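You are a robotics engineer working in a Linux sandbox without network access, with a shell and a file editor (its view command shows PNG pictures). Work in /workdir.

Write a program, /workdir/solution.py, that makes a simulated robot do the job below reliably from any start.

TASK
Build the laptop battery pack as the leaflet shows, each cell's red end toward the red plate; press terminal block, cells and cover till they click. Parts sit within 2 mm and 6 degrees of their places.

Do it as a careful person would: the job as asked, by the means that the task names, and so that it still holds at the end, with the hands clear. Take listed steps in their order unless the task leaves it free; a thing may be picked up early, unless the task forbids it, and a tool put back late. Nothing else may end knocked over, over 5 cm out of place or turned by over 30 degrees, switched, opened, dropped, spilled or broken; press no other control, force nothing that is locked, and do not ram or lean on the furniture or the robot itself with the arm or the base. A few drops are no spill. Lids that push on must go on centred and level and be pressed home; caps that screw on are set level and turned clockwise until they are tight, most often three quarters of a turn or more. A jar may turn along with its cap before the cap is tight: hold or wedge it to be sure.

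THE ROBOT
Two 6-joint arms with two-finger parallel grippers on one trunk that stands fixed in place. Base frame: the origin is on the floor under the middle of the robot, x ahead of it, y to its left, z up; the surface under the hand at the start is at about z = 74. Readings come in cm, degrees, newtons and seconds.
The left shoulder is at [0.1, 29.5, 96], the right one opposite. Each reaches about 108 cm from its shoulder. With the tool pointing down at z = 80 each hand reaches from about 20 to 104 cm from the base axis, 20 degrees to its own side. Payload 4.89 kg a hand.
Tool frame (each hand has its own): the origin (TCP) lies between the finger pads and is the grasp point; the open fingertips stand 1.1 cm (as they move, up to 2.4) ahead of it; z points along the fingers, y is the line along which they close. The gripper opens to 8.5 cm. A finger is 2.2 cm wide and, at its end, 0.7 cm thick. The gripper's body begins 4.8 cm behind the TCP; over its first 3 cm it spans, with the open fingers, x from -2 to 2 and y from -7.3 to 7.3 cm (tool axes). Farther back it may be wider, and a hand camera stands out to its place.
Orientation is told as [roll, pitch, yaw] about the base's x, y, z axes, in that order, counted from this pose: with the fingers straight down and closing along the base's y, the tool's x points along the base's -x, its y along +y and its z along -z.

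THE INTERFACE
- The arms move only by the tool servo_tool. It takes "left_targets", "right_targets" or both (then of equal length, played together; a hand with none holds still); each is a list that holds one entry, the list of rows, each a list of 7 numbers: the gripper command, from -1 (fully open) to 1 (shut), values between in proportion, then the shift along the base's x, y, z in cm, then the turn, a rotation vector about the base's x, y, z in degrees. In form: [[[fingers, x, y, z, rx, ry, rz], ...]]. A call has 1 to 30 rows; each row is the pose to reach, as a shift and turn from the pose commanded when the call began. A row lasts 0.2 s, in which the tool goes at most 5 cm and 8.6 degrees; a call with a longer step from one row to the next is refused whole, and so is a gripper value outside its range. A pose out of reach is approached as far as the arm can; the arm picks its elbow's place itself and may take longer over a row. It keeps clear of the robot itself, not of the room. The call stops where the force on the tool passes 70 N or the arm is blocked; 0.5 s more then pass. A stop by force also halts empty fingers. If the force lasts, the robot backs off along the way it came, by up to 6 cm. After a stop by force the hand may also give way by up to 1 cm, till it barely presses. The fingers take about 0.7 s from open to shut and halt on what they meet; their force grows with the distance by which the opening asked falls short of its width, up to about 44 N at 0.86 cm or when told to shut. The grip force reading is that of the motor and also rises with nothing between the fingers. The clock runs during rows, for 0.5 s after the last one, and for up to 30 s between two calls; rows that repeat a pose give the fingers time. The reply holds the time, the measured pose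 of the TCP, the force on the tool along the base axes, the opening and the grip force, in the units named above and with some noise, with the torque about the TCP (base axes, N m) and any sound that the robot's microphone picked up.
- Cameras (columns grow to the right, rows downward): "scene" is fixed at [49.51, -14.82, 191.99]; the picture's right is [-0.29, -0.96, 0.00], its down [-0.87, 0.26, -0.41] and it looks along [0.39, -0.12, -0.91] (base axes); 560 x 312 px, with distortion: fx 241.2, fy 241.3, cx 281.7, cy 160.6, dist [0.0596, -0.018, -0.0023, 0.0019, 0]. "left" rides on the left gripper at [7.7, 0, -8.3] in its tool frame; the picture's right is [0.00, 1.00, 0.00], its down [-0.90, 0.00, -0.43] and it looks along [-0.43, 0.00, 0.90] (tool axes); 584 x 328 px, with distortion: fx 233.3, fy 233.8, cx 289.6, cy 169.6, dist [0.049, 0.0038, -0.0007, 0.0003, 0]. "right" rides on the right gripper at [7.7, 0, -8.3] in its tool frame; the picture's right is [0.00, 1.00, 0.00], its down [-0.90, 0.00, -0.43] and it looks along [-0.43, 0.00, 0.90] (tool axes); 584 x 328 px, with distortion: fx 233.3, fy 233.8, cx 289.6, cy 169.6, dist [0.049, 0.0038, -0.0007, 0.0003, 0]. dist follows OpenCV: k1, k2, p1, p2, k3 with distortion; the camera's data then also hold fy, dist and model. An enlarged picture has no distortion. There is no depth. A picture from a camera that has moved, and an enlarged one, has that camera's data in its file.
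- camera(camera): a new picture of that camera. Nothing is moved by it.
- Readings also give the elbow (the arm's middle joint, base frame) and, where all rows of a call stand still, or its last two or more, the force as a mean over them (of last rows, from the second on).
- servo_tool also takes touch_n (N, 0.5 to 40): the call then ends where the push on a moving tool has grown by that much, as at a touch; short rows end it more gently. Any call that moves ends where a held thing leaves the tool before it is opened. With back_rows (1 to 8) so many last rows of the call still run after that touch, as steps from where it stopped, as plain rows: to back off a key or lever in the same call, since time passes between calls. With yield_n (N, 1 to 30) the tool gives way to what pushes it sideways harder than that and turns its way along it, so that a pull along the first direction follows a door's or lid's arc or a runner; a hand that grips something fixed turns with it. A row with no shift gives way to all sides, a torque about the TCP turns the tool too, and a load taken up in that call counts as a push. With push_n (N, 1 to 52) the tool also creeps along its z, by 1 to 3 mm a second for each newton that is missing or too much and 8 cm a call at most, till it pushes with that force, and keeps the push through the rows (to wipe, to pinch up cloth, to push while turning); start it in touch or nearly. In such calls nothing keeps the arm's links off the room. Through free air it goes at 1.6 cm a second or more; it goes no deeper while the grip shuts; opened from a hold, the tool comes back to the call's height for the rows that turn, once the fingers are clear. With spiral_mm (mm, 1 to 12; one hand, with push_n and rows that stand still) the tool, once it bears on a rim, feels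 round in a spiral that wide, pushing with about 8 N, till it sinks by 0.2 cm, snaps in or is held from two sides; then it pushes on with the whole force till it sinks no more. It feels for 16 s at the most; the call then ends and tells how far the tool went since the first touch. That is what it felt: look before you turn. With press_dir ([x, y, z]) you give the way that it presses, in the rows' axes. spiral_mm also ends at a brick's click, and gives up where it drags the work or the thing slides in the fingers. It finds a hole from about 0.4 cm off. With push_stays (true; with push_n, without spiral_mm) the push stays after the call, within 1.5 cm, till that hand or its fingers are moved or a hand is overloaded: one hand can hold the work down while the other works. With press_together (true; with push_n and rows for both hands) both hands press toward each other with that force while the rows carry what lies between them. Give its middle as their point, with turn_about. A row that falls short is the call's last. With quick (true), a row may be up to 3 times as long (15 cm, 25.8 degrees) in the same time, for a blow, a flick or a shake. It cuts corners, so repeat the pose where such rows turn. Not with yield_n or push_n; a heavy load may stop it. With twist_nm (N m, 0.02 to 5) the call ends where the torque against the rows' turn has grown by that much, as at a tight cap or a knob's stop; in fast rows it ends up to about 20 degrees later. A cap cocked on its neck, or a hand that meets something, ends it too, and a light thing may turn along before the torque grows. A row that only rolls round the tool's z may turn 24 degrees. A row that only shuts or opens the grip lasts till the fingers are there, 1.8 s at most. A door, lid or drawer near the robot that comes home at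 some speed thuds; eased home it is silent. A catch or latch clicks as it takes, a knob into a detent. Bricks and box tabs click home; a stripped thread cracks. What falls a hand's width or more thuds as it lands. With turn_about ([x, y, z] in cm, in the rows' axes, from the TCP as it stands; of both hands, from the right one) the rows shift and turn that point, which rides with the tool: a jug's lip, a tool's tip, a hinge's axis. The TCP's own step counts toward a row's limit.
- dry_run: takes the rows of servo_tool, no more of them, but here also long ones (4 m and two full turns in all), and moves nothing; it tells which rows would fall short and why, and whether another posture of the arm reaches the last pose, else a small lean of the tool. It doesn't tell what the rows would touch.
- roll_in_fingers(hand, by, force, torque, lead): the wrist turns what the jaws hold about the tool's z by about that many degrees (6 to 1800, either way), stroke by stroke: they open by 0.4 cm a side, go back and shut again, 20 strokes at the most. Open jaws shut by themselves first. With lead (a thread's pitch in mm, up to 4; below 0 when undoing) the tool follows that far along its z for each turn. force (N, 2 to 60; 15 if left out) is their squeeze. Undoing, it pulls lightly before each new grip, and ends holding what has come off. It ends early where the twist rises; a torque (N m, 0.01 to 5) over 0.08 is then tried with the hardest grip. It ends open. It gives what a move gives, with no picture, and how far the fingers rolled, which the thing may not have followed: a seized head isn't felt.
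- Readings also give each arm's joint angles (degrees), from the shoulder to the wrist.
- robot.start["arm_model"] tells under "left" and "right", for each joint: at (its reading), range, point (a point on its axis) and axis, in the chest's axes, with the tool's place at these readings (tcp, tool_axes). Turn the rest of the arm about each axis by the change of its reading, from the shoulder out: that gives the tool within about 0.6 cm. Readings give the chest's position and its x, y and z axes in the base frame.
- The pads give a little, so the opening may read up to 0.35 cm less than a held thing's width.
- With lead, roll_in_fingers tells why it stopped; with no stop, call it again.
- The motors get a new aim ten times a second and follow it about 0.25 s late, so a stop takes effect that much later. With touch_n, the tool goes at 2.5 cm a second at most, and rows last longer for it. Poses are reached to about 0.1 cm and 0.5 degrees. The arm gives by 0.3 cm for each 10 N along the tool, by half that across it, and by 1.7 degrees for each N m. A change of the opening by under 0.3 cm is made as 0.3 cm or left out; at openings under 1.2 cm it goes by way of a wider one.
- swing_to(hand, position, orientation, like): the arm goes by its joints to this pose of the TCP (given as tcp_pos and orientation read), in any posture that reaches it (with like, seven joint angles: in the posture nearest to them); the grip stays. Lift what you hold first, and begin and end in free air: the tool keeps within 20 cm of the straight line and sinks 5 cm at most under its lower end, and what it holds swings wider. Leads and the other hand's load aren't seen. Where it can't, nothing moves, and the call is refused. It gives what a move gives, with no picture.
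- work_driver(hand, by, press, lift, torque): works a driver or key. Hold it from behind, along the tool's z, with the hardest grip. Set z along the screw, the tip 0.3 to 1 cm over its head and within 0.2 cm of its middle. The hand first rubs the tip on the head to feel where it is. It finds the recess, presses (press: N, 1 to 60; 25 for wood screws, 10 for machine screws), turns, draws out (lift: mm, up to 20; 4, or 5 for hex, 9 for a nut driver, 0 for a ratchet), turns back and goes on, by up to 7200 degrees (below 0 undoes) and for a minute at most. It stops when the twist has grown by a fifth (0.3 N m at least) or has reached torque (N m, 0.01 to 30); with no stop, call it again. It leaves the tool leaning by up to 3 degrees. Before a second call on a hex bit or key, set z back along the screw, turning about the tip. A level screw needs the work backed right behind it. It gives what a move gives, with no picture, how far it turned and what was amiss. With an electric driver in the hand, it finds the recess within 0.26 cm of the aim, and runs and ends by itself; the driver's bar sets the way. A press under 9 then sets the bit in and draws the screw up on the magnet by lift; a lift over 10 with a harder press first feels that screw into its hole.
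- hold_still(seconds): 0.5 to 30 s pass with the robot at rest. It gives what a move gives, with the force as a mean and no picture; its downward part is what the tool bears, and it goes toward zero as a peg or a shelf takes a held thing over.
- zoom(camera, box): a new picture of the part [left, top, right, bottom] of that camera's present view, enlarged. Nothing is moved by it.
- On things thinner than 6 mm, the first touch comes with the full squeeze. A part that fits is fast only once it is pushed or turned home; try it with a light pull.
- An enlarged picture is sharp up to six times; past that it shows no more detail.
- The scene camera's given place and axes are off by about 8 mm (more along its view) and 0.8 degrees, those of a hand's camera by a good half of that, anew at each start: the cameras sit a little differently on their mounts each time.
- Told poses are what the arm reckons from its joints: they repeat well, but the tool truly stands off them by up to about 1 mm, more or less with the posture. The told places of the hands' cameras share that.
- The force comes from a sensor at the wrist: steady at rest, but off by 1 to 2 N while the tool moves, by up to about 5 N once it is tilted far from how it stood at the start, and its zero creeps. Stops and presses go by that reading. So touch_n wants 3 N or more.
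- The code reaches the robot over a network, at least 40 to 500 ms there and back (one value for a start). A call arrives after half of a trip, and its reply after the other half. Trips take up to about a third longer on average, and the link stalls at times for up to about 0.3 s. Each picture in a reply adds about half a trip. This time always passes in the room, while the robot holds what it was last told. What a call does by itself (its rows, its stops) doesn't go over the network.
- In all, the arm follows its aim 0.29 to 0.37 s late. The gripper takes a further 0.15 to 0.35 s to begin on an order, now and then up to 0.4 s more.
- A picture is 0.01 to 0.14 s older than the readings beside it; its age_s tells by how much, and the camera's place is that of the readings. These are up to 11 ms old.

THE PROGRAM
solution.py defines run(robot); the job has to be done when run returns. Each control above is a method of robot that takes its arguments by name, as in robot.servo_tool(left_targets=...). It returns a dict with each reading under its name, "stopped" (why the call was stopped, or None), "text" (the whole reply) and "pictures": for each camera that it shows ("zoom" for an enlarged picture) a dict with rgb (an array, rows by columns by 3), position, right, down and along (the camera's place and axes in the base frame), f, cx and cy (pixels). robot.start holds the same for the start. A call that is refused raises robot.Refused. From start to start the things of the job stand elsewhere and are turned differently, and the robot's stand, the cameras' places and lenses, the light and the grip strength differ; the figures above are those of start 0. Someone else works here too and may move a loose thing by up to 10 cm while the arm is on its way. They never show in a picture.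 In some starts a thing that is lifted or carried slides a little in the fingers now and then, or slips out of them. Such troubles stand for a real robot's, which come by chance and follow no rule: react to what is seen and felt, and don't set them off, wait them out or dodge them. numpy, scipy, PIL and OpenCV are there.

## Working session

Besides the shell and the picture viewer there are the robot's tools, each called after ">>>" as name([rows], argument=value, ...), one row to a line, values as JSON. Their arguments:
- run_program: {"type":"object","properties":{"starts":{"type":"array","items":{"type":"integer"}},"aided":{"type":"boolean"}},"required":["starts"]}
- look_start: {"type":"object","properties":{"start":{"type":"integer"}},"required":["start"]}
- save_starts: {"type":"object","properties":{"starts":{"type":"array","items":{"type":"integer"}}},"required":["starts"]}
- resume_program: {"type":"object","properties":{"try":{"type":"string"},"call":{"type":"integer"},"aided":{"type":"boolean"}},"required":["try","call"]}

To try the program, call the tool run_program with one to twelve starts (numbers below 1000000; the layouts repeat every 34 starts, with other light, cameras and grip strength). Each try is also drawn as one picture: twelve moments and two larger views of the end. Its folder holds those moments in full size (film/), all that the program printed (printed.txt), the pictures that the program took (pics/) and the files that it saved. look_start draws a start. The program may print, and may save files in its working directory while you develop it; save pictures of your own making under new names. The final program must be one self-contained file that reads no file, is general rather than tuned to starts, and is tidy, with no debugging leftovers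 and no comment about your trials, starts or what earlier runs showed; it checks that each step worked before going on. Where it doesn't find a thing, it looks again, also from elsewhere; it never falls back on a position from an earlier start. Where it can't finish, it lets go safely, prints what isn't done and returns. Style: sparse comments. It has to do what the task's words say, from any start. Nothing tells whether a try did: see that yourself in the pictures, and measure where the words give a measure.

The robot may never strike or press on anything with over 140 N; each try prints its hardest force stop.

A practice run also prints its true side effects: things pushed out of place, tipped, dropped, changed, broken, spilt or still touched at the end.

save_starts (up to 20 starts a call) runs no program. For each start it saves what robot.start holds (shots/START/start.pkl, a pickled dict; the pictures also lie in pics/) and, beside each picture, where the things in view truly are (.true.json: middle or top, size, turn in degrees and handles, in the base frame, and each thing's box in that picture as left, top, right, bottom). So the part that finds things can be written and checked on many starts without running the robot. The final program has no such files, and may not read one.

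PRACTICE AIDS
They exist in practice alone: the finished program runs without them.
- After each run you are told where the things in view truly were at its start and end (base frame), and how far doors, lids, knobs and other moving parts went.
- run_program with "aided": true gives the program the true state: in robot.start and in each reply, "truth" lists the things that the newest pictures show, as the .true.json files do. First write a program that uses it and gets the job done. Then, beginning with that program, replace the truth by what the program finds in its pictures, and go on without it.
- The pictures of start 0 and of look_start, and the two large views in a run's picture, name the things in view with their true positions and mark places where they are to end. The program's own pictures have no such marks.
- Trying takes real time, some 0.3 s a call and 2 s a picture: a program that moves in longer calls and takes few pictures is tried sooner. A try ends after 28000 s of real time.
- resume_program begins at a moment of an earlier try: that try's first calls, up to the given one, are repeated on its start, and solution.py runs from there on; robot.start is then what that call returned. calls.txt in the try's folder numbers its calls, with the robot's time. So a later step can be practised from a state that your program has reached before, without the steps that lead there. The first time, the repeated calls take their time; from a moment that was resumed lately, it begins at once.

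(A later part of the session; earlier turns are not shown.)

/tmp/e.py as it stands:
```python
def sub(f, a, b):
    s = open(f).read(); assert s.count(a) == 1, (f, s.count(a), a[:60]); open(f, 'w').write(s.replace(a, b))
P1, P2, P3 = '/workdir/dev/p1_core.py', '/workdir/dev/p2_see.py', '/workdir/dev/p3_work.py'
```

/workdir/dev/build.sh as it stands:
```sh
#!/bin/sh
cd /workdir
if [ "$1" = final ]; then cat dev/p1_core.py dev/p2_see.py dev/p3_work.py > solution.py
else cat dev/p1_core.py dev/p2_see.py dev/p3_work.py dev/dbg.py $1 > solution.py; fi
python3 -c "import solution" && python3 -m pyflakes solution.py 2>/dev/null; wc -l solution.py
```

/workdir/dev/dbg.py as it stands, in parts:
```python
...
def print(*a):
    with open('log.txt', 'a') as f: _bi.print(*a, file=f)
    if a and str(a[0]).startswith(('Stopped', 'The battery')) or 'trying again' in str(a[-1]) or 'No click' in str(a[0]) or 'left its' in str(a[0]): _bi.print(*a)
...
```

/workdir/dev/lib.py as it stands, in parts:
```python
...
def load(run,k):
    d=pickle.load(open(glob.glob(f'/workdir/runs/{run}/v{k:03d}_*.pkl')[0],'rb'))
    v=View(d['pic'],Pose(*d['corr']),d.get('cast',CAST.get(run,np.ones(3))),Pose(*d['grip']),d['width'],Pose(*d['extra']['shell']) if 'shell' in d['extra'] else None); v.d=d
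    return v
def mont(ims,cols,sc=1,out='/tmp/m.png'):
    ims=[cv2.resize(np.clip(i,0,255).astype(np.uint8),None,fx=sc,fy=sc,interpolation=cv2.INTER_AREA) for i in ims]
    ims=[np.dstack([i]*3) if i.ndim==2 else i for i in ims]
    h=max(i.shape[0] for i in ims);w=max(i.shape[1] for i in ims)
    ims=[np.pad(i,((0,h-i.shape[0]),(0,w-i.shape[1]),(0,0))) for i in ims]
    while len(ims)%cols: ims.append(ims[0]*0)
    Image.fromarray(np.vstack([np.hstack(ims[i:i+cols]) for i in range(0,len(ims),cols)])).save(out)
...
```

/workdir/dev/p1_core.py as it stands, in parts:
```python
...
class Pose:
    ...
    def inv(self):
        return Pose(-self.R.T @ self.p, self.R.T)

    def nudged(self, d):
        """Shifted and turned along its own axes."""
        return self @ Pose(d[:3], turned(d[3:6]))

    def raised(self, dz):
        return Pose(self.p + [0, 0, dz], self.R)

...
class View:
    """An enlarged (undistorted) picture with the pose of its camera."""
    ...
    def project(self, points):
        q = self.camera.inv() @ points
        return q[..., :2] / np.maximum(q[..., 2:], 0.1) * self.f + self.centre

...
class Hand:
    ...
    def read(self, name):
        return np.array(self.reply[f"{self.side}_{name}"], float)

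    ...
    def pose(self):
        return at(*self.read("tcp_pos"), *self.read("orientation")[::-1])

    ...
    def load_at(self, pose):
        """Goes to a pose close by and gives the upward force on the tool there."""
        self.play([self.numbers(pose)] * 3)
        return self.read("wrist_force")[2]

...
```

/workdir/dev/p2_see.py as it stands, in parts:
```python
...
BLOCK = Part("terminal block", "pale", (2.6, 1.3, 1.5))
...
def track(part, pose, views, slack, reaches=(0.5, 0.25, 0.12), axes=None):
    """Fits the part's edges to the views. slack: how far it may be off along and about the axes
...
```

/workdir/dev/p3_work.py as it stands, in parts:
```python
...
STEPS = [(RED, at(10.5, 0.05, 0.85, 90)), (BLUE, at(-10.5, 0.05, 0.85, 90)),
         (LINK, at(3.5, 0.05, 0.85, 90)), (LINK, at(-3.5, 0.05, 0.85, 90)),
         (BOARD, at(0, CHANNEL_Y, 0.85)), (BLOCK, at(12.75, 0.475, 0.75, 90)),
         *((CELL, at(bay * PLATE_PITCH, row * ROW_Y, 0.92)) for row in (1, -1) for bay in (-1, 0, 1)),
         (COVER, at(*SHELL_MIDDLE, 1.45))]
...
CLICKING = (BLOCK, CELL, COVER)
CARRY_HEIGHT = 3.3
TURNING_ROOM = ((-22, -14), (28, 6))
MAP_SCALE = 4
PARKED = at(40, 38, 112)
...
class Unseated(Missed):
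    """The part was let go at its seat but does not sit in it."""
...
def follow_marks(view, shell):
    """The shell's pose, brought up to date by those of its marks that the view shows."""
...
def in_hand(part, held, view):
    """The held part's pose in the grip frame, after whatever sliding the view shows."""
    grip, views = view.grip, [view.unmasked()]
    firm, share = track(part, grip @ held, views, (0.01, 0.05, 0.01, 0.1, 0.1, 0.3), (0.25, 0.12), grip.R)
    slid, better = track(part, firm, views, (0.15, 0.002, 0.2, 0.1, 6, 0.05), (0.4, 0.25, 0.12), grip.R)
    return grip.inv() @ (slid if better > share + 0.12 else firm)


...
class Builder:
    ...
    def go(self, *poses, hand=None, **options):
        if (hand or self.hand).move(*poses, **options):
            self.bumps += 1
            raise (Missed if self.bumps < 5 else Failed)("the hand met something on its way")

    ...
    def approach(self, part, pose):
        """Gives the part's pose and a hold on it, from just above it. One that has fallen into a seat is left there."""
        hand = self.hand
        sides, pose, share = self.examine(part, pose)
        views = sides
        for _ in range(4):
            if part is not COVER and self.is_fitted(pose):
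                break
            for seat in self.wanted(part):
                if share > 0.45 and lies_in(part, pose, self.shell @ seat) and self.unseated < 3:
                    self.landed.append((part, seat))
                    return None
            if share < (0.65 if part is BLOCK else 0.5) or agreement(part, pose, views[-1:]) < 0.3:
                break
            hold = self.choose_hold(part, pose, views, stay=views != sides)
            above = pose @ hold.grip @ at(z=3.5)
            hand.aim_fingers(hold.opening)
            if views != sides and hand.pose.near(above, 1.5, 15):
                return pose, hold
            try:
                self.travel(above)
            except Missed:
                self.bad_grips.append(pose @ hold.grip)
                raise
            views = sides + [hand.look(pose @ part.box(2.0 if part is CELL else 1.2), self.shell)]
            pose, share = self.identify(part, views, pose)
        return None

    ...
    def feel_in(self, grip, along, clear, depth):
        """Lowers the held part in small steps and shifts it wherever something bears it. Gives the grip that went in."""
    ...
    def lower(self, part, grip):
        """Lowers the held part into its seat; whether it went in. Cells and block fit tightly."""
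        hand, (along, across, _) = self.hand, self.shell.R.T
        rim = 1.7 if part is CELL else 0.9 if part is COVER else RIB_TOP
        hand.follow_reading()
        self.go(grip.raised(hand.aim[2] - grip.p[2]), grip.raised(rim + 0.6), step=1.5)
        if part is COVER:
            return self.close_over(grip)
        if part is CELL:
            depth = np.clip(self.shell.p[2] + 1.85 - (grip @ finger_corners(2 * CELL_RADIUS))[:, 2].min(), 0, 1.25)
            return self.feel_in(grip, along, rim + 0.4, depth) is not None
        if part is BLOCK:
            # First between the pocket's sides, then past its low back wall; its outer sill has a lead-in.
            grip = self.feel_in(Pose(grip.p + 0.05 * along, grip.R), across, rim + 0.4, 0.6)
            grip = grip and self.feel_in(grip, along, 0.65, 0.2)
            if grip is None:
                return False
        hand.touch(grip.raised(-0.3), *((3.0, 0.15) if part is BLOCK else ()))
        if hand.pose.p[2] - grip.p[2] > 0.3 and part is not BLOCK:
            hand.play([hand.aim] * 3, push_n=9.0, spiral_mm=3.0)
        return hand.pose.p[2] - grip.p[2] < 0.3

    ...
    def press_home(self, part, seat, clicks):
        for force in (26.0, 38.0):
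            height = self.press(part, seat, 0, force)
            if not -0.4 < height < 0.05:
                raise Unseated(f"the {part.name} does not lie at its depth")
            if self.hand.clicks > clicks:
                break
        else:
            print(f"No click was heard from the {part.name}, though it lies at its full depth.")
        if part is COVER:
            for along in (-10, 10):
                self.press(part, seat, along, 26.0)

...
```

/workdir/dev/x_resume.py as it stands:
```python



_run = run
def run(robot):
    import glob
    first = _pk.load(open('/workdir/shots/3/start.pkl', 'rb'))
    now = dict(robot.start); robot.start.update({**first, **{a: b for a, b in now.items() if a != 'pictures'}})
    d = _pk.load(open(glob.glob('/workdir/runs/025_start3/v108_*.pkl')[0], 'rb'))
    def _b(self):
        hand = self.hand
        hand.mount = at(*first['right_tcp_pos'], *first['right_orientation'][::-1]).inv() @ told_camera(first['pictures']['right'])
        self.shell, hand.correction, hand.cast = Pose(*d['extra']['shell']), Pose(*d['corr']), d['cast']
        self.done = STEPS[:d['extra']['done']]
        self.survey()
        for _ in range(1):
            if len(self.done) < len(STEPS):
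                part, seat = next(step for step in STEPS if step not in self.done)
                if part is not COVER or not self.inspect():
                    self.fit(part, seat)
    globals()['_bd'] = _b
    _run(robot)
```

View /tmp/m.png

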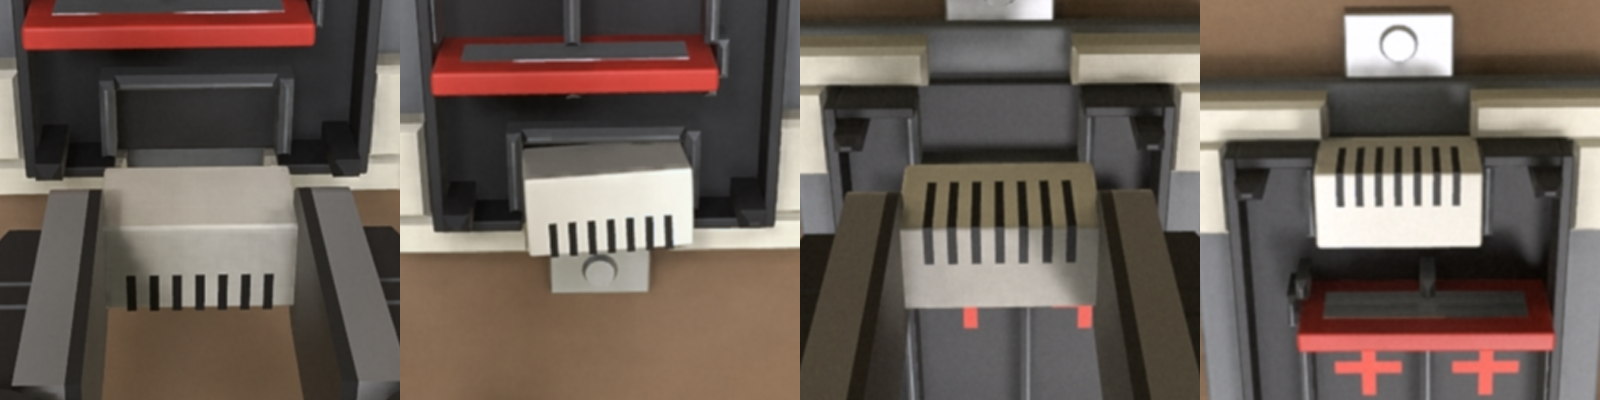

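```bash
cd /workdir && python3 - <<'E'
import glob,re,collections
D=collections.defaultdict(list)
for f in sorted(glob.glob('runs/02[4-9]_start*/log.txt')+glob.glob('runs/03*_start*/log.txt')):
    part=None;snap=False;n=0
    for l in open(f):
        m=re.search(r'===== \d+ (\w+)',l)
        if m: part=m.group(1);snap=False;n=0
        if 'heard: snap' in l: snap=True
        m=re.search(r'pressed (\S+)',l)
        if m:
            D[(part,snap,min(n,1) if part=='cover' else 0)].append(float(m.group(1)));n+=1
for k,v in D.items(): print(k,len(v),sorted(collections.Counter(v).items()))
E
grep -n "" runs/031_start75/calls.txt | awk -F: '$1>150 && $1<215' | cut -c1-110; cat dev/mk_resume.py
```

```text
('terminal', True, 0) 27 [(-0.16, 1), (-0.15, 5), (-0.14, 2), (-0.13, 10), (-0.12, 6), (-0.11, 3)]
('cell', True, 0) 162 [(-0.21, 1), (-0.2, 2), (-0.19, 12), (-0.18, 18), (-0.17, 39), (-0.16, 36), (-0.15, 26), (-0.14, 18), (-0.13, 5), (-0.12, 3), (-0.11, 2)]
('cover', True, 0) 26 [(-0.12, 2), (-0.11, 5), (-0.1, 10), (-0.09, 6), (-0.08, 2), (-0.06, 1)]
('cover', True, 1) 52 [(-0.15, 1), (-0.14, 1), (-0.13, 9), (-0.12, 15), (-0.11, 13), (-0.1, 8), (-0.09, 4), (-0.08, 1)]
('cover', False, 0) 2 [(0.22, 1), (0.23, 1)]
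('terminal', False, 0) 2 [(0.04, 1), (0.05, 1)]
151:151 306.7 s servo_tool
152:152 308.0 s servo_tool
153:153 309.3 s servo_tool
154:154 311.1 s servo_tool
155:155 312.6 s servo_tool
156:156 314.0 s servo_tool
157:157 316.2 s servo_tool
158:158 318.3 s servo_tool
159:159 319.7 s servo_tool
160:160 321.3 s servo_tool
161:161 323.4 s servo_tool
162:162 325.6 s servo_tool
163:163 327.0 s servo_tool
164:164 328.4 s servo_tool
165:165 328.5 s zoom
166:166 331.2 s servo_tool
167:167 331.3 s zoom
168:168 333.9 s servo_tool
169:169 334.0 s zoom
170:170 336.2 s servo_tool
171:171 338.6 s servo_tool
172:172 340.6 s servo_tool
173:173 342.1 s servo_tool
174:174 348.1 s servo_tool
175:175 348.2 s zoom
176:176 349.8 s servo_tool
177:177 351.1 s servo_tool
178:178 352.5 s servo_tool
179:179 353.9 s servo_tool
180:180 355.2 s servo_tool
181:181 356.6 s servo_tool
182:182 358.0 s servo_tool
183:183 359.3 s servo_tool
184:184 360.7 s servo_tool
185:185 362.1 s servo_tool
186:186 363.8 s servo_tool
187:187 365.4 s servo_tool
188:188 367.4 s servo_tool
189:189 369.7 s servo_tool
190:190 371.9 s servo_tool
191:191 373.3 s servo_tool
192:192 374.6 s servo_tool
193:193 374.8 s zoom
194:194 377.9 s servo_tool
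195:195 378.0 s zoom
196:196 380.3 s servo_tool
197:197 380.4 s zoom
198:198 382.3 s servo_tool
199:199 384.7 s servo_tool
200:200 386.6 s servo_tool
201:201 388.2 s servo_tool
202:202 393.2 s servo_tool
203:203 393.3 s zoom
204:204 394.7 s servo_tool
205:205 396.1 s servo_tool
206:206 397.5 s servo_tool
207:207 398.8 s servo_tool
208:208 400.2 s servo_tool
209:209 401.6 s servo_tool
210:210 403.0 s servo_tool
211:211 404.3 s servo_tool
212:212 405.7 s servo_tool
213:213 407.5 s servo_tool
214:214 409.0 s servo_tool
import sys
run, k, steps = sys.argv[1], int(sys.argv[2]), int(sys.argv[3])
open('/workdir/dev/x_resume.py', 'w').write(f'''


_run = run
def run(robot):
    import glob
    first = _pk.load(open('/workdir/shots/{run.split("start")[1]}/start.pkl', 'rb'))
    now = dict(robot.start); robot.start.update({{**first, **{{a: b for a, b in now.items() if a != 'pictures'}}}})
    d = _pk.load(open(glob.glob('/workdir/runs/{run}/v{k:03d}_*.pkl')[0], 'rb'))
    def _b(self):
        hand = self.hand
        hand.mount = at(*first['right_tcp_pos'], *first['right_orientation'][::-1]).inv() @ told_camera(first['pictures']['right'])
        self.shell, hand.correction, hand.cast = Pose(*d['extra']['shell']), Pose(*d['corr']), d['cast']
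        self.done = STEPS[:d['extra']['done']]
        self.survey()
        for _ in range({steps}):
            if len(self.done) < len(STEPS):
                part, seat = next(step for step in STEPS if step not in self.done)
                if part is not COVER or not self.inspect():
                    self.fit(part, seat)
    globals()['_bd'] = _b
    _run(robot)
''')
```

```bash
cd /workdir && cat > /tmp/v.py <<'E'
exec(open('/workdir/dev/lib.py').read())
v=load('031_start75',43); sh=Pose(*v.d['extra']['shell'])
goal=sh@STEPS[5][1]
for s in ((0,0,0,0,0,0),(0,-.1,.15,0,0,4),(0,-.1,.15,0,0,-4),(0,0,.15,0,5,0),(0,0,.15,0,-5,0)):
    p,share=track(BLOCK,goal.nudged(np.array(s,float)),[v],(.3,.3,.2,10,10,10),(0.4,0.25,0.12,0.12))
    print(goal.inv()@p,share)
ims=[]
for run,k in (('031_start75',42),('031_start75',43)):
    v=load(run,k); sh=Pose(*v.d['extra']['shell'])
    c=v.project(sh@np.array([12.75,0.475,1.0 if k==43 else .6]))
    s=v.f/np.linalg.norm(v.camera.p-sh@np.array([12.75,0.475,1.0]))*2.0
    M=np.array([[s/300,0,c[0]-s],[0,s/300,c[1]-s]])
    im=cv2.warpAffine(v.rgb,M,(600,600),flags=cv2.INTER_CUBIC|cv2.WARP_INVERSE_MAP)
    ims.append(255*(np.clip(im,0,255)/255)**.6)
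mont(ims,2)
E
python3 /tmp/v.py
```

```text
(0.08 0.04 0.09 | -1.9 4.1 2.2) 0.9523809523809523
(0.08 0.00 0.09 | -4.7 4.1 2.1) 1.0
(0.08 0.00 0.09 | -4.7 4.2 2.0) 1.0
(0.08 0.03 0.09 | -3.0 4.3 2.0) 1.0
(0.08 0.01 0.10 | -4.6 4.1 2.0) 1.0
```

View /tmp/m.png

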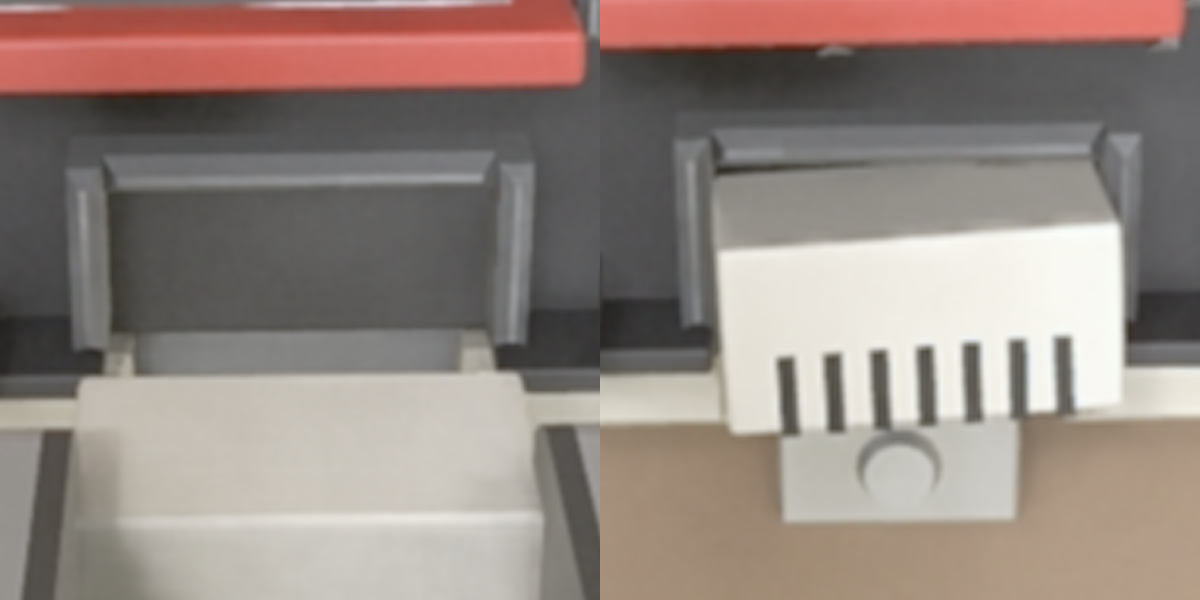

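>>> save_starts(starts=[75,76,70])

```text
shots/75: start.pkl, pics/000_scene.true.json, pics/000_right.true.json, pics/000_left.true.json
shots/76: start.pkl, pics/000_scene.true.json, pics/000_right.true.json, pics/000_left.true.json
shots/70: start.pkl, pics/000_scene.true.json, pics/000_right.true.json, pics/000_left.true.json
```

```bash
cd /workdir && grep -E "^\S+ 28[56]\.[0-9] s zoom" runs/031_start75/calls.txt; grep -A6 "===== 5" runs/031_start76/log.txt | cut -c1-100;  grep -A8 "===== 5" runs/031_start70/log.txt | grep inhand; grep -A8 "===== 5" runs/031_start76/log.txt | grep inhand; awk '$4=="zoom"{n++; if(n==42) print FILENAME, $0}' runs/031_start70/calls.txt;  awk '$4=="zoom"{n++; if(n==50) print FILENAME, $0}' runs/031_start76/calls.txt; tail -22 dev/dbg.py | cut -c1-200
```

```text
136 286.2 s zoom
[371 v47] ===== 5 terminal block
[374 v48]  rec1 (6.04 6.58 0.11 | 0.4 -0.0 -138.5) 0.88 
[380 v49]  rec2 (5.95 6.72 0.05 | -0.3 0.3 -136.0) 1.11 
[380 v49]  hold (-0.00 0.00 2.66 | 0.0 0.0 -90.0) open 4.00 fit yaw 44
[390 v49]  taken 2.60
      route [6. 7.] [26.  5.] [13. -5.] [13.  0.]
[399 v50]  inhand (-0.02 0.02 -0.11 | -1.4 -0.0 -0.1) 
[317 v42]  inhand (-0.09 0.01 0.01 | -0.0 -0.0 0.1) 
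[399 v50]  inhand (-0.02 0.02 -0.11 | -1.4 -0.0 -0.1) 
runs/031_start70/calls.txt 136 317.2 s zoom
runs/031_start76/calls.txt 157 399.7 s zoom
def _play(self, aims, **o):
    r = _pl(self, aims, **o)
    if not o and not r and not self.holding and np.linalg.norm(self.read('wrist_force')) > 5 and self.pose.tilt < 20: print('      ! force', self.side, self.read('wrist_force'), self.read('ft_torque')
    return r
Hand.play = _play
_bd = Builder.build
def _build(self):
    try: _bd(self)
    except Failed: raise
    except Exception:
        import traceback; print('Stopped CRASH', traceback.format_exc()[-900:]); raise
Builder.build = _build
def _gb(s, *poses, step=4.0):
    m = max(s.arm_intrudes(s.hand.posed(a)) for a in s.hand.steps(map(s.hand.numbers, poses), step))
    if m > 1.0: print(_t(), ' ! path intrudes %.1f' % m, s.shell.inv() @ poses[-1])
_wrap(Builder, 'go_clear', None, _gb)
_pl3 = Hand.play
def _play3(self, aims, **o):
    z = self.pose.p[2]; r = _pl3(self, aims, **o)
    if o.get('push_n') == 6.0: print(_t(), ' ! jiggle sank %.2f' % (z - self.pose.p[2]))
    return r
Hand.play = _play3
```

```bash
cd /workdir && cat > dev/x_sill.py <<'E'


def run(robot):
    import glob
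    z = np.array(robot.start['right_tcp_pos'])
    for name, k in (('75', 42), ('70', 42), ('76', 50)):
        d = _pk.load(open(glob.glob(f'/workdir/runs/031_start{name}/v{k:03d}_*.pkl')[0], 'rb'))
        if np.linalg.norm(d['grip'][0] - z) < 0.05: break
    first = _pk.load(open(f'/workdir/shots/{name}/start.pkl', 'rb'))
    now = dict(robot.start); robot.start.update({**first, **{a: b for a, b in now.items() if a != 'pictures'}})
    b = Builder(robot); hand = b.hand; hand.fingers = 1.0
    b.shell = Pose(*d['extra']['shell'])
    view = View(d['pic'], Pose(*d['corr']), d['cast'], Pose(*d['grip']), d['width'])
    held, b.shell = in_hand(BLOCK, Pose(*d['extra']['held']), view), follow_marks(view, b.shell)
    grip = b.shell @ STEPS[5][1] @ held.inv()
    along, across, _ = b.shell.R.T
    b.go(grip.raised(hand.aim[2] - grip.p[2]), grip.raised(1.4), step=1.5)
    g = b.feel_in(Pose(grip.p + 0.05 * along, grip.R), across, 1.2, 0.6)
    g = Pose(g.p - 0.05 * along, g.R)
    for shift in (0.05, 0.1, 0.0, -0.05, 0.15, -0.1):
        way = Pose(g.p + shift * along, g.R)
        free = hand.load_at(way.raised(0.65)); f0 = hand.read('wrist_force'); out = []
        for h in (0.5, 0.4, 0.3, 0.2, 0.12, 0.04, -0.04, -0.12):
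            l = hand.load_at(way.raised(h)) - free
            out.append('%.2f:%.1f/%.1f@%.2f' % (h, l, (hand.read('wrist_force') - f0) @ along, hand.pose.p[2] - grip.p[2]))
            if l > 5: break
        _bi.print(name, shift, ' '.join(out))
        b.go(way.raised(0.7))
E
dev/build.sh dev/x_sill.py
```

```text
1682 solution.py
```

>>> resume_program(try="031_start75", call=136)

```text
start 75: the program ran to its end; ended at 377 s after 67 calls; force stops 0; side effects: bp block is still touched; picture: runs/033_start75/film.png
truly, at the start (base frame, cm): blue minus plate middle [69.9, -11.2, 75.4], turned -92.0 degrees; yellow link plate middle [69.6, -17.6, 75.4], turned -92.0 degrees; yellow link plate middle [70.0, -8.0, 75.4], turned -92.0 degrees; red plus plate middle [69.8, -14.4, 75.4], turned -92.0 degrees; protection board middle [70.1, -4.8, 75.3], turned -2.0 degrees; white terminal block middle [56.2, -34.5, 74.7], turned 117.0 degrees; lithium cell middle [63.1, -45.7, 75.4], turned 81.0 degrees; lithium cell middle [68.9, -38.8, 75.3], turned -4.0 degrees; lithium cell middle [59.6, -14.0, 74.9], turned 146.0 degrees; lithium cell middle [61.6, -22.3, 74.9], turned -175.0 degrees; lithium cell middle [84.4, -46.4, 74.9], turned 106.0 degrees; lithium cell middle [75.5, -47.3, 74.9], turned -145.0 degrees; battery pack cover middle [87.1, -18.5, 74.6], turned 92.0 degrees; wireless card middle [43.0, -73.0, 90.1], turned -83.0 degrees; cell cradle middle [64.5, -36.6, 74.5], turned -95.0 degrees; laptop drive middle [27.0, -60.0, 90.3], turned -83.0 degrees
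truly, at the end (base frame, cm): blue minus plate middle [77.2, -11.5, 75.5], turned -90.0 degrees; yellow link plate middle [77.1, -25.5, 75.5], turned -90.0 degrees; yellow link plate middle [77.1, -18.5, 75.5], turned -90.0 degrees; red plus plate middle [77.1, -32.5, 75.5], turned -90.0 degrees; protection board middle [79.7, -22.0, 75.5], turned -90.0 degrees; white terminal block middle [77.6, -34.7, 76.2], turned -90.0 degrees; lithium cell middle [63.1, -45.7, 75.4], turned 81.0 degrees; lithium cell middle [68.9, -38.8, 75.3], turned -4.0 degrees; lithium cell middle [59.6, -14.0, 74.9], turned 146.0 degrees; lithium cell middle [61.6, -22.3, 74.9], turned -175.0 degrees; lithium cell middle [84.4, -46.4, 74.9], turned 106.0 degrees; lithium cell middle [75.5, -47.3, 74.9], turned -145.0 degrees; battery pack cover middle [87.1, -18.5, 74.6], turned 92.0 degrees; battery pack shell middle [77.5, -23.0, 75.2], turned -90.0 degrees; cell cradle middle [64.5, -36.6, 74.5], turned -95.0 degrees; slotted parts stand middle [69.9, -11.1, 74.5], turned -92.0 degrees
75 0.05 0.50:0.8/-0.6@0.44 0.40:0.8/-0.7@0.45 0.30:0.6/-0.4@0.32 0.20:0.5/-0.2@0.24 0.12:2.2/-1.6@0.19 0.04:0.3/-0.5@0.08 -0.04:2.5/0.0@0.07 -0.12:4.9/-0.0@0.06
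75 0.1 0.50:0.1/-0.0@0.50 0.40:0.7/-0.2@0.39 0.30:0.3/-0.5@0.30 0.20:0.8/-1.2@0.25 0.12:2.1/-1.4@0.20 0.04:3.1/-4.3@0.20 -0.04:2.6/-3.0@0.08 -0.12:4.7/-4.4@0.07
75 0.0 0.50:-0.4/-0.4@0.51 0.40:-0.6/-0.0@0.40 0.30:-0.5/-0.0@0.30 0.20:-0.7/0.6@0.18 0.12:-0.5/-0.2@0.09 0.04:-0.4/-0.5@0.09 -0.04:2.2/0.1@0.07 -0.12:4.6/-0.1@0.06
75 -0.05 0.50:0.1/-0.5@0.47 0.40:0.2/-1.0@0.38 0.30:0.1/-0.7@0.28 0.20:-0.1/-0.9@0.19 0.12:-0.1/-0.8@0.20 0.04:0.1/-1.0@0.08 -0.04:2.6/-0.8@0.07 -0.12:4.6/-1.1@0.06
75 0.15 0.50:0.5/0.1@0.48 0.40:0.6/-0.1@0.37 0.30:0.4/-0.6@0.29 0.20:1.2/-2.3@0.23 0.12:2.6/-5.0@0.23 0.04:4.2/-4.0@0.21 -0.04:4.8/-5.2@0.20 -0.12:6.0/-5.6@0.18
75 -0.1 0.50:0.4/-0.2@0.49 0.40:0.5/-0.4@0.38 0.30:0.4/-0.6@0.28 0.20:0.1/-0.4@0.18 0.12:0.1/-0.8@0.09 0.04:0.2/-0.8@0.10 -0.04:2.1/-0.7@0.07 -0.12:4.7/-0.7@0.06
```

>>> resume_program(try="031_start70", call=136)

```text
start 70: the program ran to its end; ended at 415 s after 64 calls; force stops 0; side effects: bp block is still touched; picture: runs/034_start70/film.png
truly, at the start (base frame, cm): blue minus plate middle [67.3, -13.3, 75.4], turned -74.0 degrees; yellow link plate middle [69.1, -19.5, 75.4], turned -74.0 degrees; yellow link plate middle [66.4, -10.3, 75.4], turned -74.0 degrees; red plus plate middle [68.2, -16.4, 75.4], turned -74.0 degrees; protection board middle [65.5, -7.2, 75.3], turned 16.0 degrees; white terminal block middle [62.3, 0.2, 74.7], turned -137.0 degrees; lithium cell middle [58.8, -23.0, 74.9], turned -97.0 degrees; lithium cell middle [81.4, -41.8, 74.9], turned -85.0 degrees; lithium cell middle [77.9, -44.2, 74.9], turned 61.0 degrees; lithium cell middle [68.7, -53.8, 74.9], turned 170.0 degrees; lithium cell middle [65.0, -46.0, 75.5], turned -25.0 degrees; lithium cell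 middle [59.0, -34.6, 74.9], turned -95.0 degrees; battery pack cover middle [91.4, -37.3, 74.6], turned 90.0 degrees; slotted parts stand middle [67.3, -13.3, 74.5], turned -74.0 degrees; laptop drive middle [27.0, -60.0, 90.3], turned -83.0 degrees; cell cradle middle [66.9, -37.2, 74.5], turned -93.0 degrees
truly, at the end (base frame, cm): blue minus plate middle [77.2, -11.6, 75.5], turned -90.0 degrees; yellow link plate middle [77.2, -25.6, 75.5], turned -89.0 degrees; yellow link plate middle [77.2, -18.6, 75.5], turned -90.0 degrees; red plus plate middle [77.1, -32.6, 75.5], turned -90.0 degrees; protection board middle [79.7, -22.0, 75.5], turned -90.0 degrees; white terminal block middle [77.6, -34.6, 76.2], turned -90.0 degrees; lithium cell middle [58.8, -23.0, 74.9], turned -97.0 degrees; lithium cell middle [81.4, -41.8, 74.9], turned -85.0 degrees; lithium cell middle [77.9, -44.2, 74.9], turned 61.0 degrees; lithium cell middle [68.7, -53.8, 74.9], turned 170.0 degrees; lithium cell middle [65.0, -46.0, 75.5], turned -25.0 degrees; lithium cell middle [59.0, -34.6, 74.9], turned -95.0 degrees; battery pack cover middle [91.4, -37.3, 74.6], turned 90.0 degrees; cell cradle middle [66.9, -37.2, 74.5], turned -93.0 degrees; battery pack shell middle [77.6, -23.1, 75.2], turned -90.0 degrees; slotted parts stand middle [67.3, -13.3, 74.5], turned -73.0 degrees
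70 0.05 0.50:0.2/-0.2@0.45 0.40:-0.1/0.0@0.38 0.30:0.2/-0.1@0.30 0.20:0.4/0.1@0.16 0.12:0.0/0.1@0.07 0.04:0.1/0.1@0.07 -0.04:2.7/-0.1@0.04 -0.12:4.7/0.4@0.03
70 0.1 0.50:-0.1/-0.3@0.47 0.40:-0.3/0.0@0.38 0.30:-0.2/-0.4@0.27 0.20:0.1/-0.4@0.17 0.12:-0.2/-0.6@0.06 0.04:-0.2/-0.8@0.06 -0.04:2.1/-0.2@0.04 -0.12:4.3/-0.2@0.03
70 0.0 0.50:-0.1/0.4@0.43 0.40:0.0/0.3@0.37 0.30:0.1/0.0@0.27 0.20:0.0/0.3@0.17 0.12:-0.1/-0.1@0.08 0.04:-0.1/0.4@0.08 -0.04:2.3/0.1@0.04 -0.12:4.2/0.2@0.04
70 -0.05 0.50:0.1/0.4@0.46 0.40:0.5/0.1@0.37 0.30:0.5/0.5@0.26 0.20:0.5/0.5@0.17 0.12:0.5/0.2@0.17 0.04:0.6/0.3@0.08 -0.04:3.1/0.5@0.07 -0.12:5.3/-0.0@0.06
70 0.15 0.50:0.3/0.2@0.48 0.40:0.1/0.3@0.37 0.30:0.1/0.1@0.26 0.20:0.6/-0.2@0.18 0.12:0.4/-0.4@0.07 0.04:0.1/-0.3@0.08 -0.04:2.3/0.5@0.05 -0.12:5.1/0.7@0.04
70 -0.1 0.50:-0.3/-0.3@0.46 0.40:0.6/-0.2@0.38 0.30:2.7/-0.2@0.38 0.20:4.7/-0.1@0.37 0.12:6.8/0.3@0.37
```

>>> resume_program(try="031_start76", call=157)

```text
start 76: the program ran to its end; ended at 504 s after 63 calls; force stops 0; side effects: bp block is still touched; picture: runs/035_start76/film.png
truly, at the start (base frame, cm): blue minus plate middle [58.1, -9.3, 75.4], turned -90.0 degrees; yellow link plate middle [58.2, -15.7, 75.4], turned -90.0 degrees; yellow link plate middle [58.1, -6.1, 75.4], turned -90.0 degrees; red plus plate middle [58.2, -12.5, 75.4], turned -90.0 degrees; protection board middle [58.1, -2.9, 75.3], turned 0.0 degrees; white terminal block middle [73.7, -28.0, 74.7], turned 44.0 degrees; lithium cell middle [55.2, -24.1, 75.4], turned -1.0 degrees; lithium cell middle [48.3, -34.7, 75.2], turned -17.0 degrees; lithium cell middle [56.7, -53.5, 74.9], turned -146.0 degrees; lithium cell middle [48.0, -17.1, 74.9], turned 125.0 degrees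; lithium cell middle [71.9, -39.7, 74.9], turned -177.0 degrees; lithium cell middle [54.8, -41.1, 75.4], turned -1.0 degrees; battery pack cover middle [81.6, -18.7, 74.6], turned -92.0 degrees; cell cradle middle [55.0, -32.5, 74.5], turned -91.0 degrees; wireless card middle [33.0, -73.0, 90.1], turned -83.0 degrees; slotted parts stand middle [58.1, -9.3, 74.5], turned -90.0 degrees
truly, at the end (base frame, cm): blue minus plate middle [67.1, -11.5, 75.5], turned -90.0 degrees; yellow link plate middle [67.2, -25.5, 75.5], turned -90.0 degrees; yellow link plate middle [67.1, -18.5, 75.5], turned -90.0 degrees; red plus plate middle [67.2, -32.5, 75.5], turned -90.0 degrees; protection board middle [69.7, -22.0, 75.5], turned -90.0 degrees; white terminal block middle [67.6, -34.7, 76.1], turned -90.0 degrees; lithium cell middle [55.2, -24.1, 75.4], turned -1.0 degrees; lithium cell middle [48.3, -34.7, 75.2], turned -17.0 degrees; lithium cell middle [56.7, -53.5, 74.9], turned -146.0 degrees; lithium cell middle [48.0, -17.1, 74.9], turned 125.0 degrees; lithium cell middle [71.9, -39.7, 74.9], turned -177.0 degrees; lithium cell middle [54.8, -41.1, 75.4], turned -1.0 degrees; battery pack cover middle [81.6, -18.7, 74.6], turned -92.0 degrees; battery pack shell middle [67.6, -22.9, 75.2], turned -90.0 degrees; cell cradle middle [55.0, -32.5, 74.5], turned -91.0 degrees; slotted parts stand middle [58.1, -9.3, 74.5], turned -90.0 degrees
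76 0.05 0.50:0.1/-0.4@0.52 0.40:-0.1/-0.1@0.44 0.30:0.6/-0.1@0.34 0.20:0.4/-0.3@0.23 0.12:0.9/-0.1@0.14 0.04:2.9/0.0@0.13 -0.04:5.6/0.2@0.12
76 0.1 0.50:0.8/-0.2@0.45 0.40:0.9/-0.4@0.37 0.30:1.1/-2.3@0.30 0.20:2.3/-1.8@0.27 0.12:1.7/-0.5@0.14 0.04:2.9/-2.5@0.13 -0.04:5.2/-0.9@0.12
76 0.0 0.50:0.1/0.3@0.45 0.40:0.6/0.8@0.36 0.30:0.6/0.4@0.26 0.20:0.5/0.3@0.18 0.12:0.3/0.4@0.18 0.04:2.9/0.5@0.16 -0.04:5.3/0.2@0.15
76 -0.05 0.50:0.0/-0.1@0.46 0.40:-0.2/0.0@0.36 0.30:0.3/-0.2@0.25 0.20:1.2/-0.4@0.17 0.12:1.1/-0.5@0.18 0.04:3.3/-0.8@0.15 -0.04:5.9/-0.7@0.14
76 0.15 0.50:0.7/0.3@0.49 0.40:0.6/0.3@0.38 0.30:0.7/-0.6@0.26 0.20:2.3/-2.3@0.26 0.12:4.3/-2.4@0.24 0.04:2.9/-2.8@0.13 -0.04:4.9/-3.1@0.12 -0.12:6.9/-2.3@0.11
76 -0.1 0.50:0.4/-0.4@0.48 0.40:0.6/0.1@0.37 0.30:-0.1/0.2@0.29 0.20:0.1/0.3@0.20 0.12:2.1/0.4@0.16 0.04:2.6/0.3@0.16 -0.04:4.8/0.2@0.15 -0.12:4.9/0.2@0.15
```

```bash
cd /workdir && cat > /tmp/ed.py <<'E'
exec(open('/tmp/e.py').read())
sub(P3,'''            # First between the pocket's sides, then past its low back wall; its outer sill has a lead-in.
            grip = self.feel_in(Pose(grip.p + 0.05 * along, grip.R), across, rim + 0.4, 0.6)
''','''            # First between the pocket's sides, then past its back wall, keeping off the outer sill that is too low to feel.
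            grip = self.feel_in(Pose(grip.p - 0.04 * along, grip.R), across, rim + 0.4, 0.6)
''')
sub(P3,'''        else:
            print(f"No click was heard from the {part.name}, though it lies at its full depth.")
''','''        else:
            if height > FULL_DEPTH or not self.unseated:
                raise Unseated(f"the {part.name} did not click")
            print(f"No click was heard from the {part.name}, though a second look shows it in its seat at full depth.")
''')
sub(P3,'''CARRY_HEIGHT = 3.3
''','''CARRY_HEIGHT = 3.3
FULL_DEPTH = -0.07
''')
sub(P3,"and self.unseated < 3:","and self.unseated < 2:")
E
python3 /tmp/ed.py && python3 dev/mk_resume.py 031_start75 43 1 && dev/build.sh dev/x_resume.py
```

```text
1679 solution.py
```

>>> resume_program(try="031_start75", call=164)

```text
start 75: the program ran to its end; ended at 435 s after 60 calls; force stops 0; side effects: none; picture: runs/036_start75/film.png
truly, at the start (base frame, cm): blue minus plate middle [69.9, -11.2, 75.4], turned -92.0 degrees; yellow link plate middle [69.6, -17.6, 75.4], turned -92.0 degrees; yellow link plate middle [70.0, -8.0, 75.4], turned -92.0 degrees; red plus plate middle [69.8, -14.4, 75.4], turned -92.0 degrees; protection board middle [70.1, -4.8, 75.3], turned -2.0 degrees; white terminal block middle [56.2, -34.5, 74.7], turned 117.0 degrees; lithium cell middle [63.1, -45.7, 75.4], turned 81.0 degrees; lithium cell middle [68.9, -38.8, 75.3], turned -4.0 degrees; lithium cell middle [59.6, -14.0, 74.9], turned 146.0 degrees; lithium cell middle [61.6, -22.3, 74.9], turned -175.0 degrees; lithium cell middle [84.4, -46.4, 74.9], turned 106.0 degrees; lithium cell middle [75.5, -47.3, 74.9], turned -145.0 degrees; battery pack cover middle [87.1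, -18.5, 74.6], turned 92.0 degrees; wireless card middle [43.0, -73.0, 90.1], turned -83.0 degrees; cell cradle middle [64.5, -36.6, 74.5], turned -95.0 degrees; laptop drive middle [27.0, -60.0, 90.3], turned -83.0 degrees
truly, at the end (base frame, cm): blue minus plate middle [77.1, -11.6, 75.5], turned -90.0 degrees; yellow link plate middle [77.1, -25.6, 75.5], turned -90.0 degrees; yellow link plate middle [77.1, -18.6, 75.5], turned -90.0 degrees; red plus plate middle [77.1, -32.6, 75.5], turned -90.0 degrees; protection board middle [79.7, -22.1, 75.5], turned -90.0 degrees; white terminal block middle [77.5, -34.8, 75.4], turned -90.0 degrees; lithium cell middle [63.1, -45.7, 75.4], turned 81.0 degrees; lithium cell middle [68.9, -38.8, 75.3], turned -4.0 degrees; lithium cell middle [59.6, -14.0, 74.9], turned 146.0 degrees; lithium cell middle [61.6, -22.3, 74.9], turned -175.0 degrees; lithium cell middle [84.4, -46.4, 74.9], turned 106.0 degrees; lithium cell middle [75.5, -47.3, 74.9], turned -145.0 degrees; battery pack cover middle [87.1, -18.5, 74.6], turned 92.0 degrees; battery pack shell middle [77.5, -23.0, 75.2], turned -90.0 degrees; cell cradle middle [64.5, -36.6, 74.5], turned -95.0 degrees; battery leaflet middle [106.2, -25.1, 87.3], turned -86.0 degrees
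the terminal block does not lie at its depth - trying again
the terminal block does not lie at its depth - trying again
The battery pack is built.
```

```bash
cd /workdir && cut -c1-170 runs/036_start75/log.txt
```

```text
[340 v4] survey cove:0.95,0.51 cell:0.73,0.73,0.73,0.72,0.70,0.69,0.54 plus: minu: link: prot: term:0.63,0.53
[340 v4] ===== 5 terminal block
[350 v5]  rec1 (12.29 0.24 1.61 | 1.3 9.5 91.3) 0.95 
[352 v6]  rec2 (12.72 0.57 0.87 | -3.1 3.4 92.2) 1.10 
      press 26 z 3.95 [-7.5  0.6 27. ] [-0.2   0.25 -0.04]
[362 v6]  pressed 0.06
the terminal block does not lie at its depth - trying again
[367 v7]  rec1 (12.22 0.21 1.64 | 5.8 1.0 90.5) 0.95 
[370 v8]  rec2 (12.72 0.55 0.85 | -2.7 4.3 92.7) 1.07 
      press 26 z 3.95 [-7.6  1.  26.5] [-0.28  0.26 -0.06]
[379 v8]  pressed 0.06
the terminal block does not lie at its depth - trying again
[384 v9]  rec1 (12.31 0.22 1.46 | 7.0 3.1 89.0) 1.05 
[387 v10]  rec2 (12.72 0.50 0.81 | 0.7 -0.7 89.5) 1.03 
[391 v11]  rec3 (12.72 0.49 0.83 | 0.8 -0.3 89.4) 1.08 
[391 v11]  hold (0.00 -0.00 2.66 | 0.0 0.0 90.0) open 3.20 fit yaw 89
[400 v11]  taken 2.58
      route [13.  0.] [18. -2.] [13. -5.] [13.  0.]
[403 v12]  inhand (0.05 -0.02 -0.01 | -0.0 0.0 -0.0) 
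[419 v12]  lower True (0.04 -0.04 0.04 | 0.0 0.0 -0.1) [-0.5  0.8  0.8]
      ! [428]  ['heard: snap']
      press 26 z 3.77 [-8.4  0.7 26.5] [-0.16  0.2  -0.02]
[430 v12]  pressed -0.12
[431 v13]  sits True (0.04 0.04 -0.01 | 0.6 0.0 -0.1) 1.00 
The battery pack is built.
```

```bash
cd /workdir && dev/build.sh
```

```text
1657 solution.py
```

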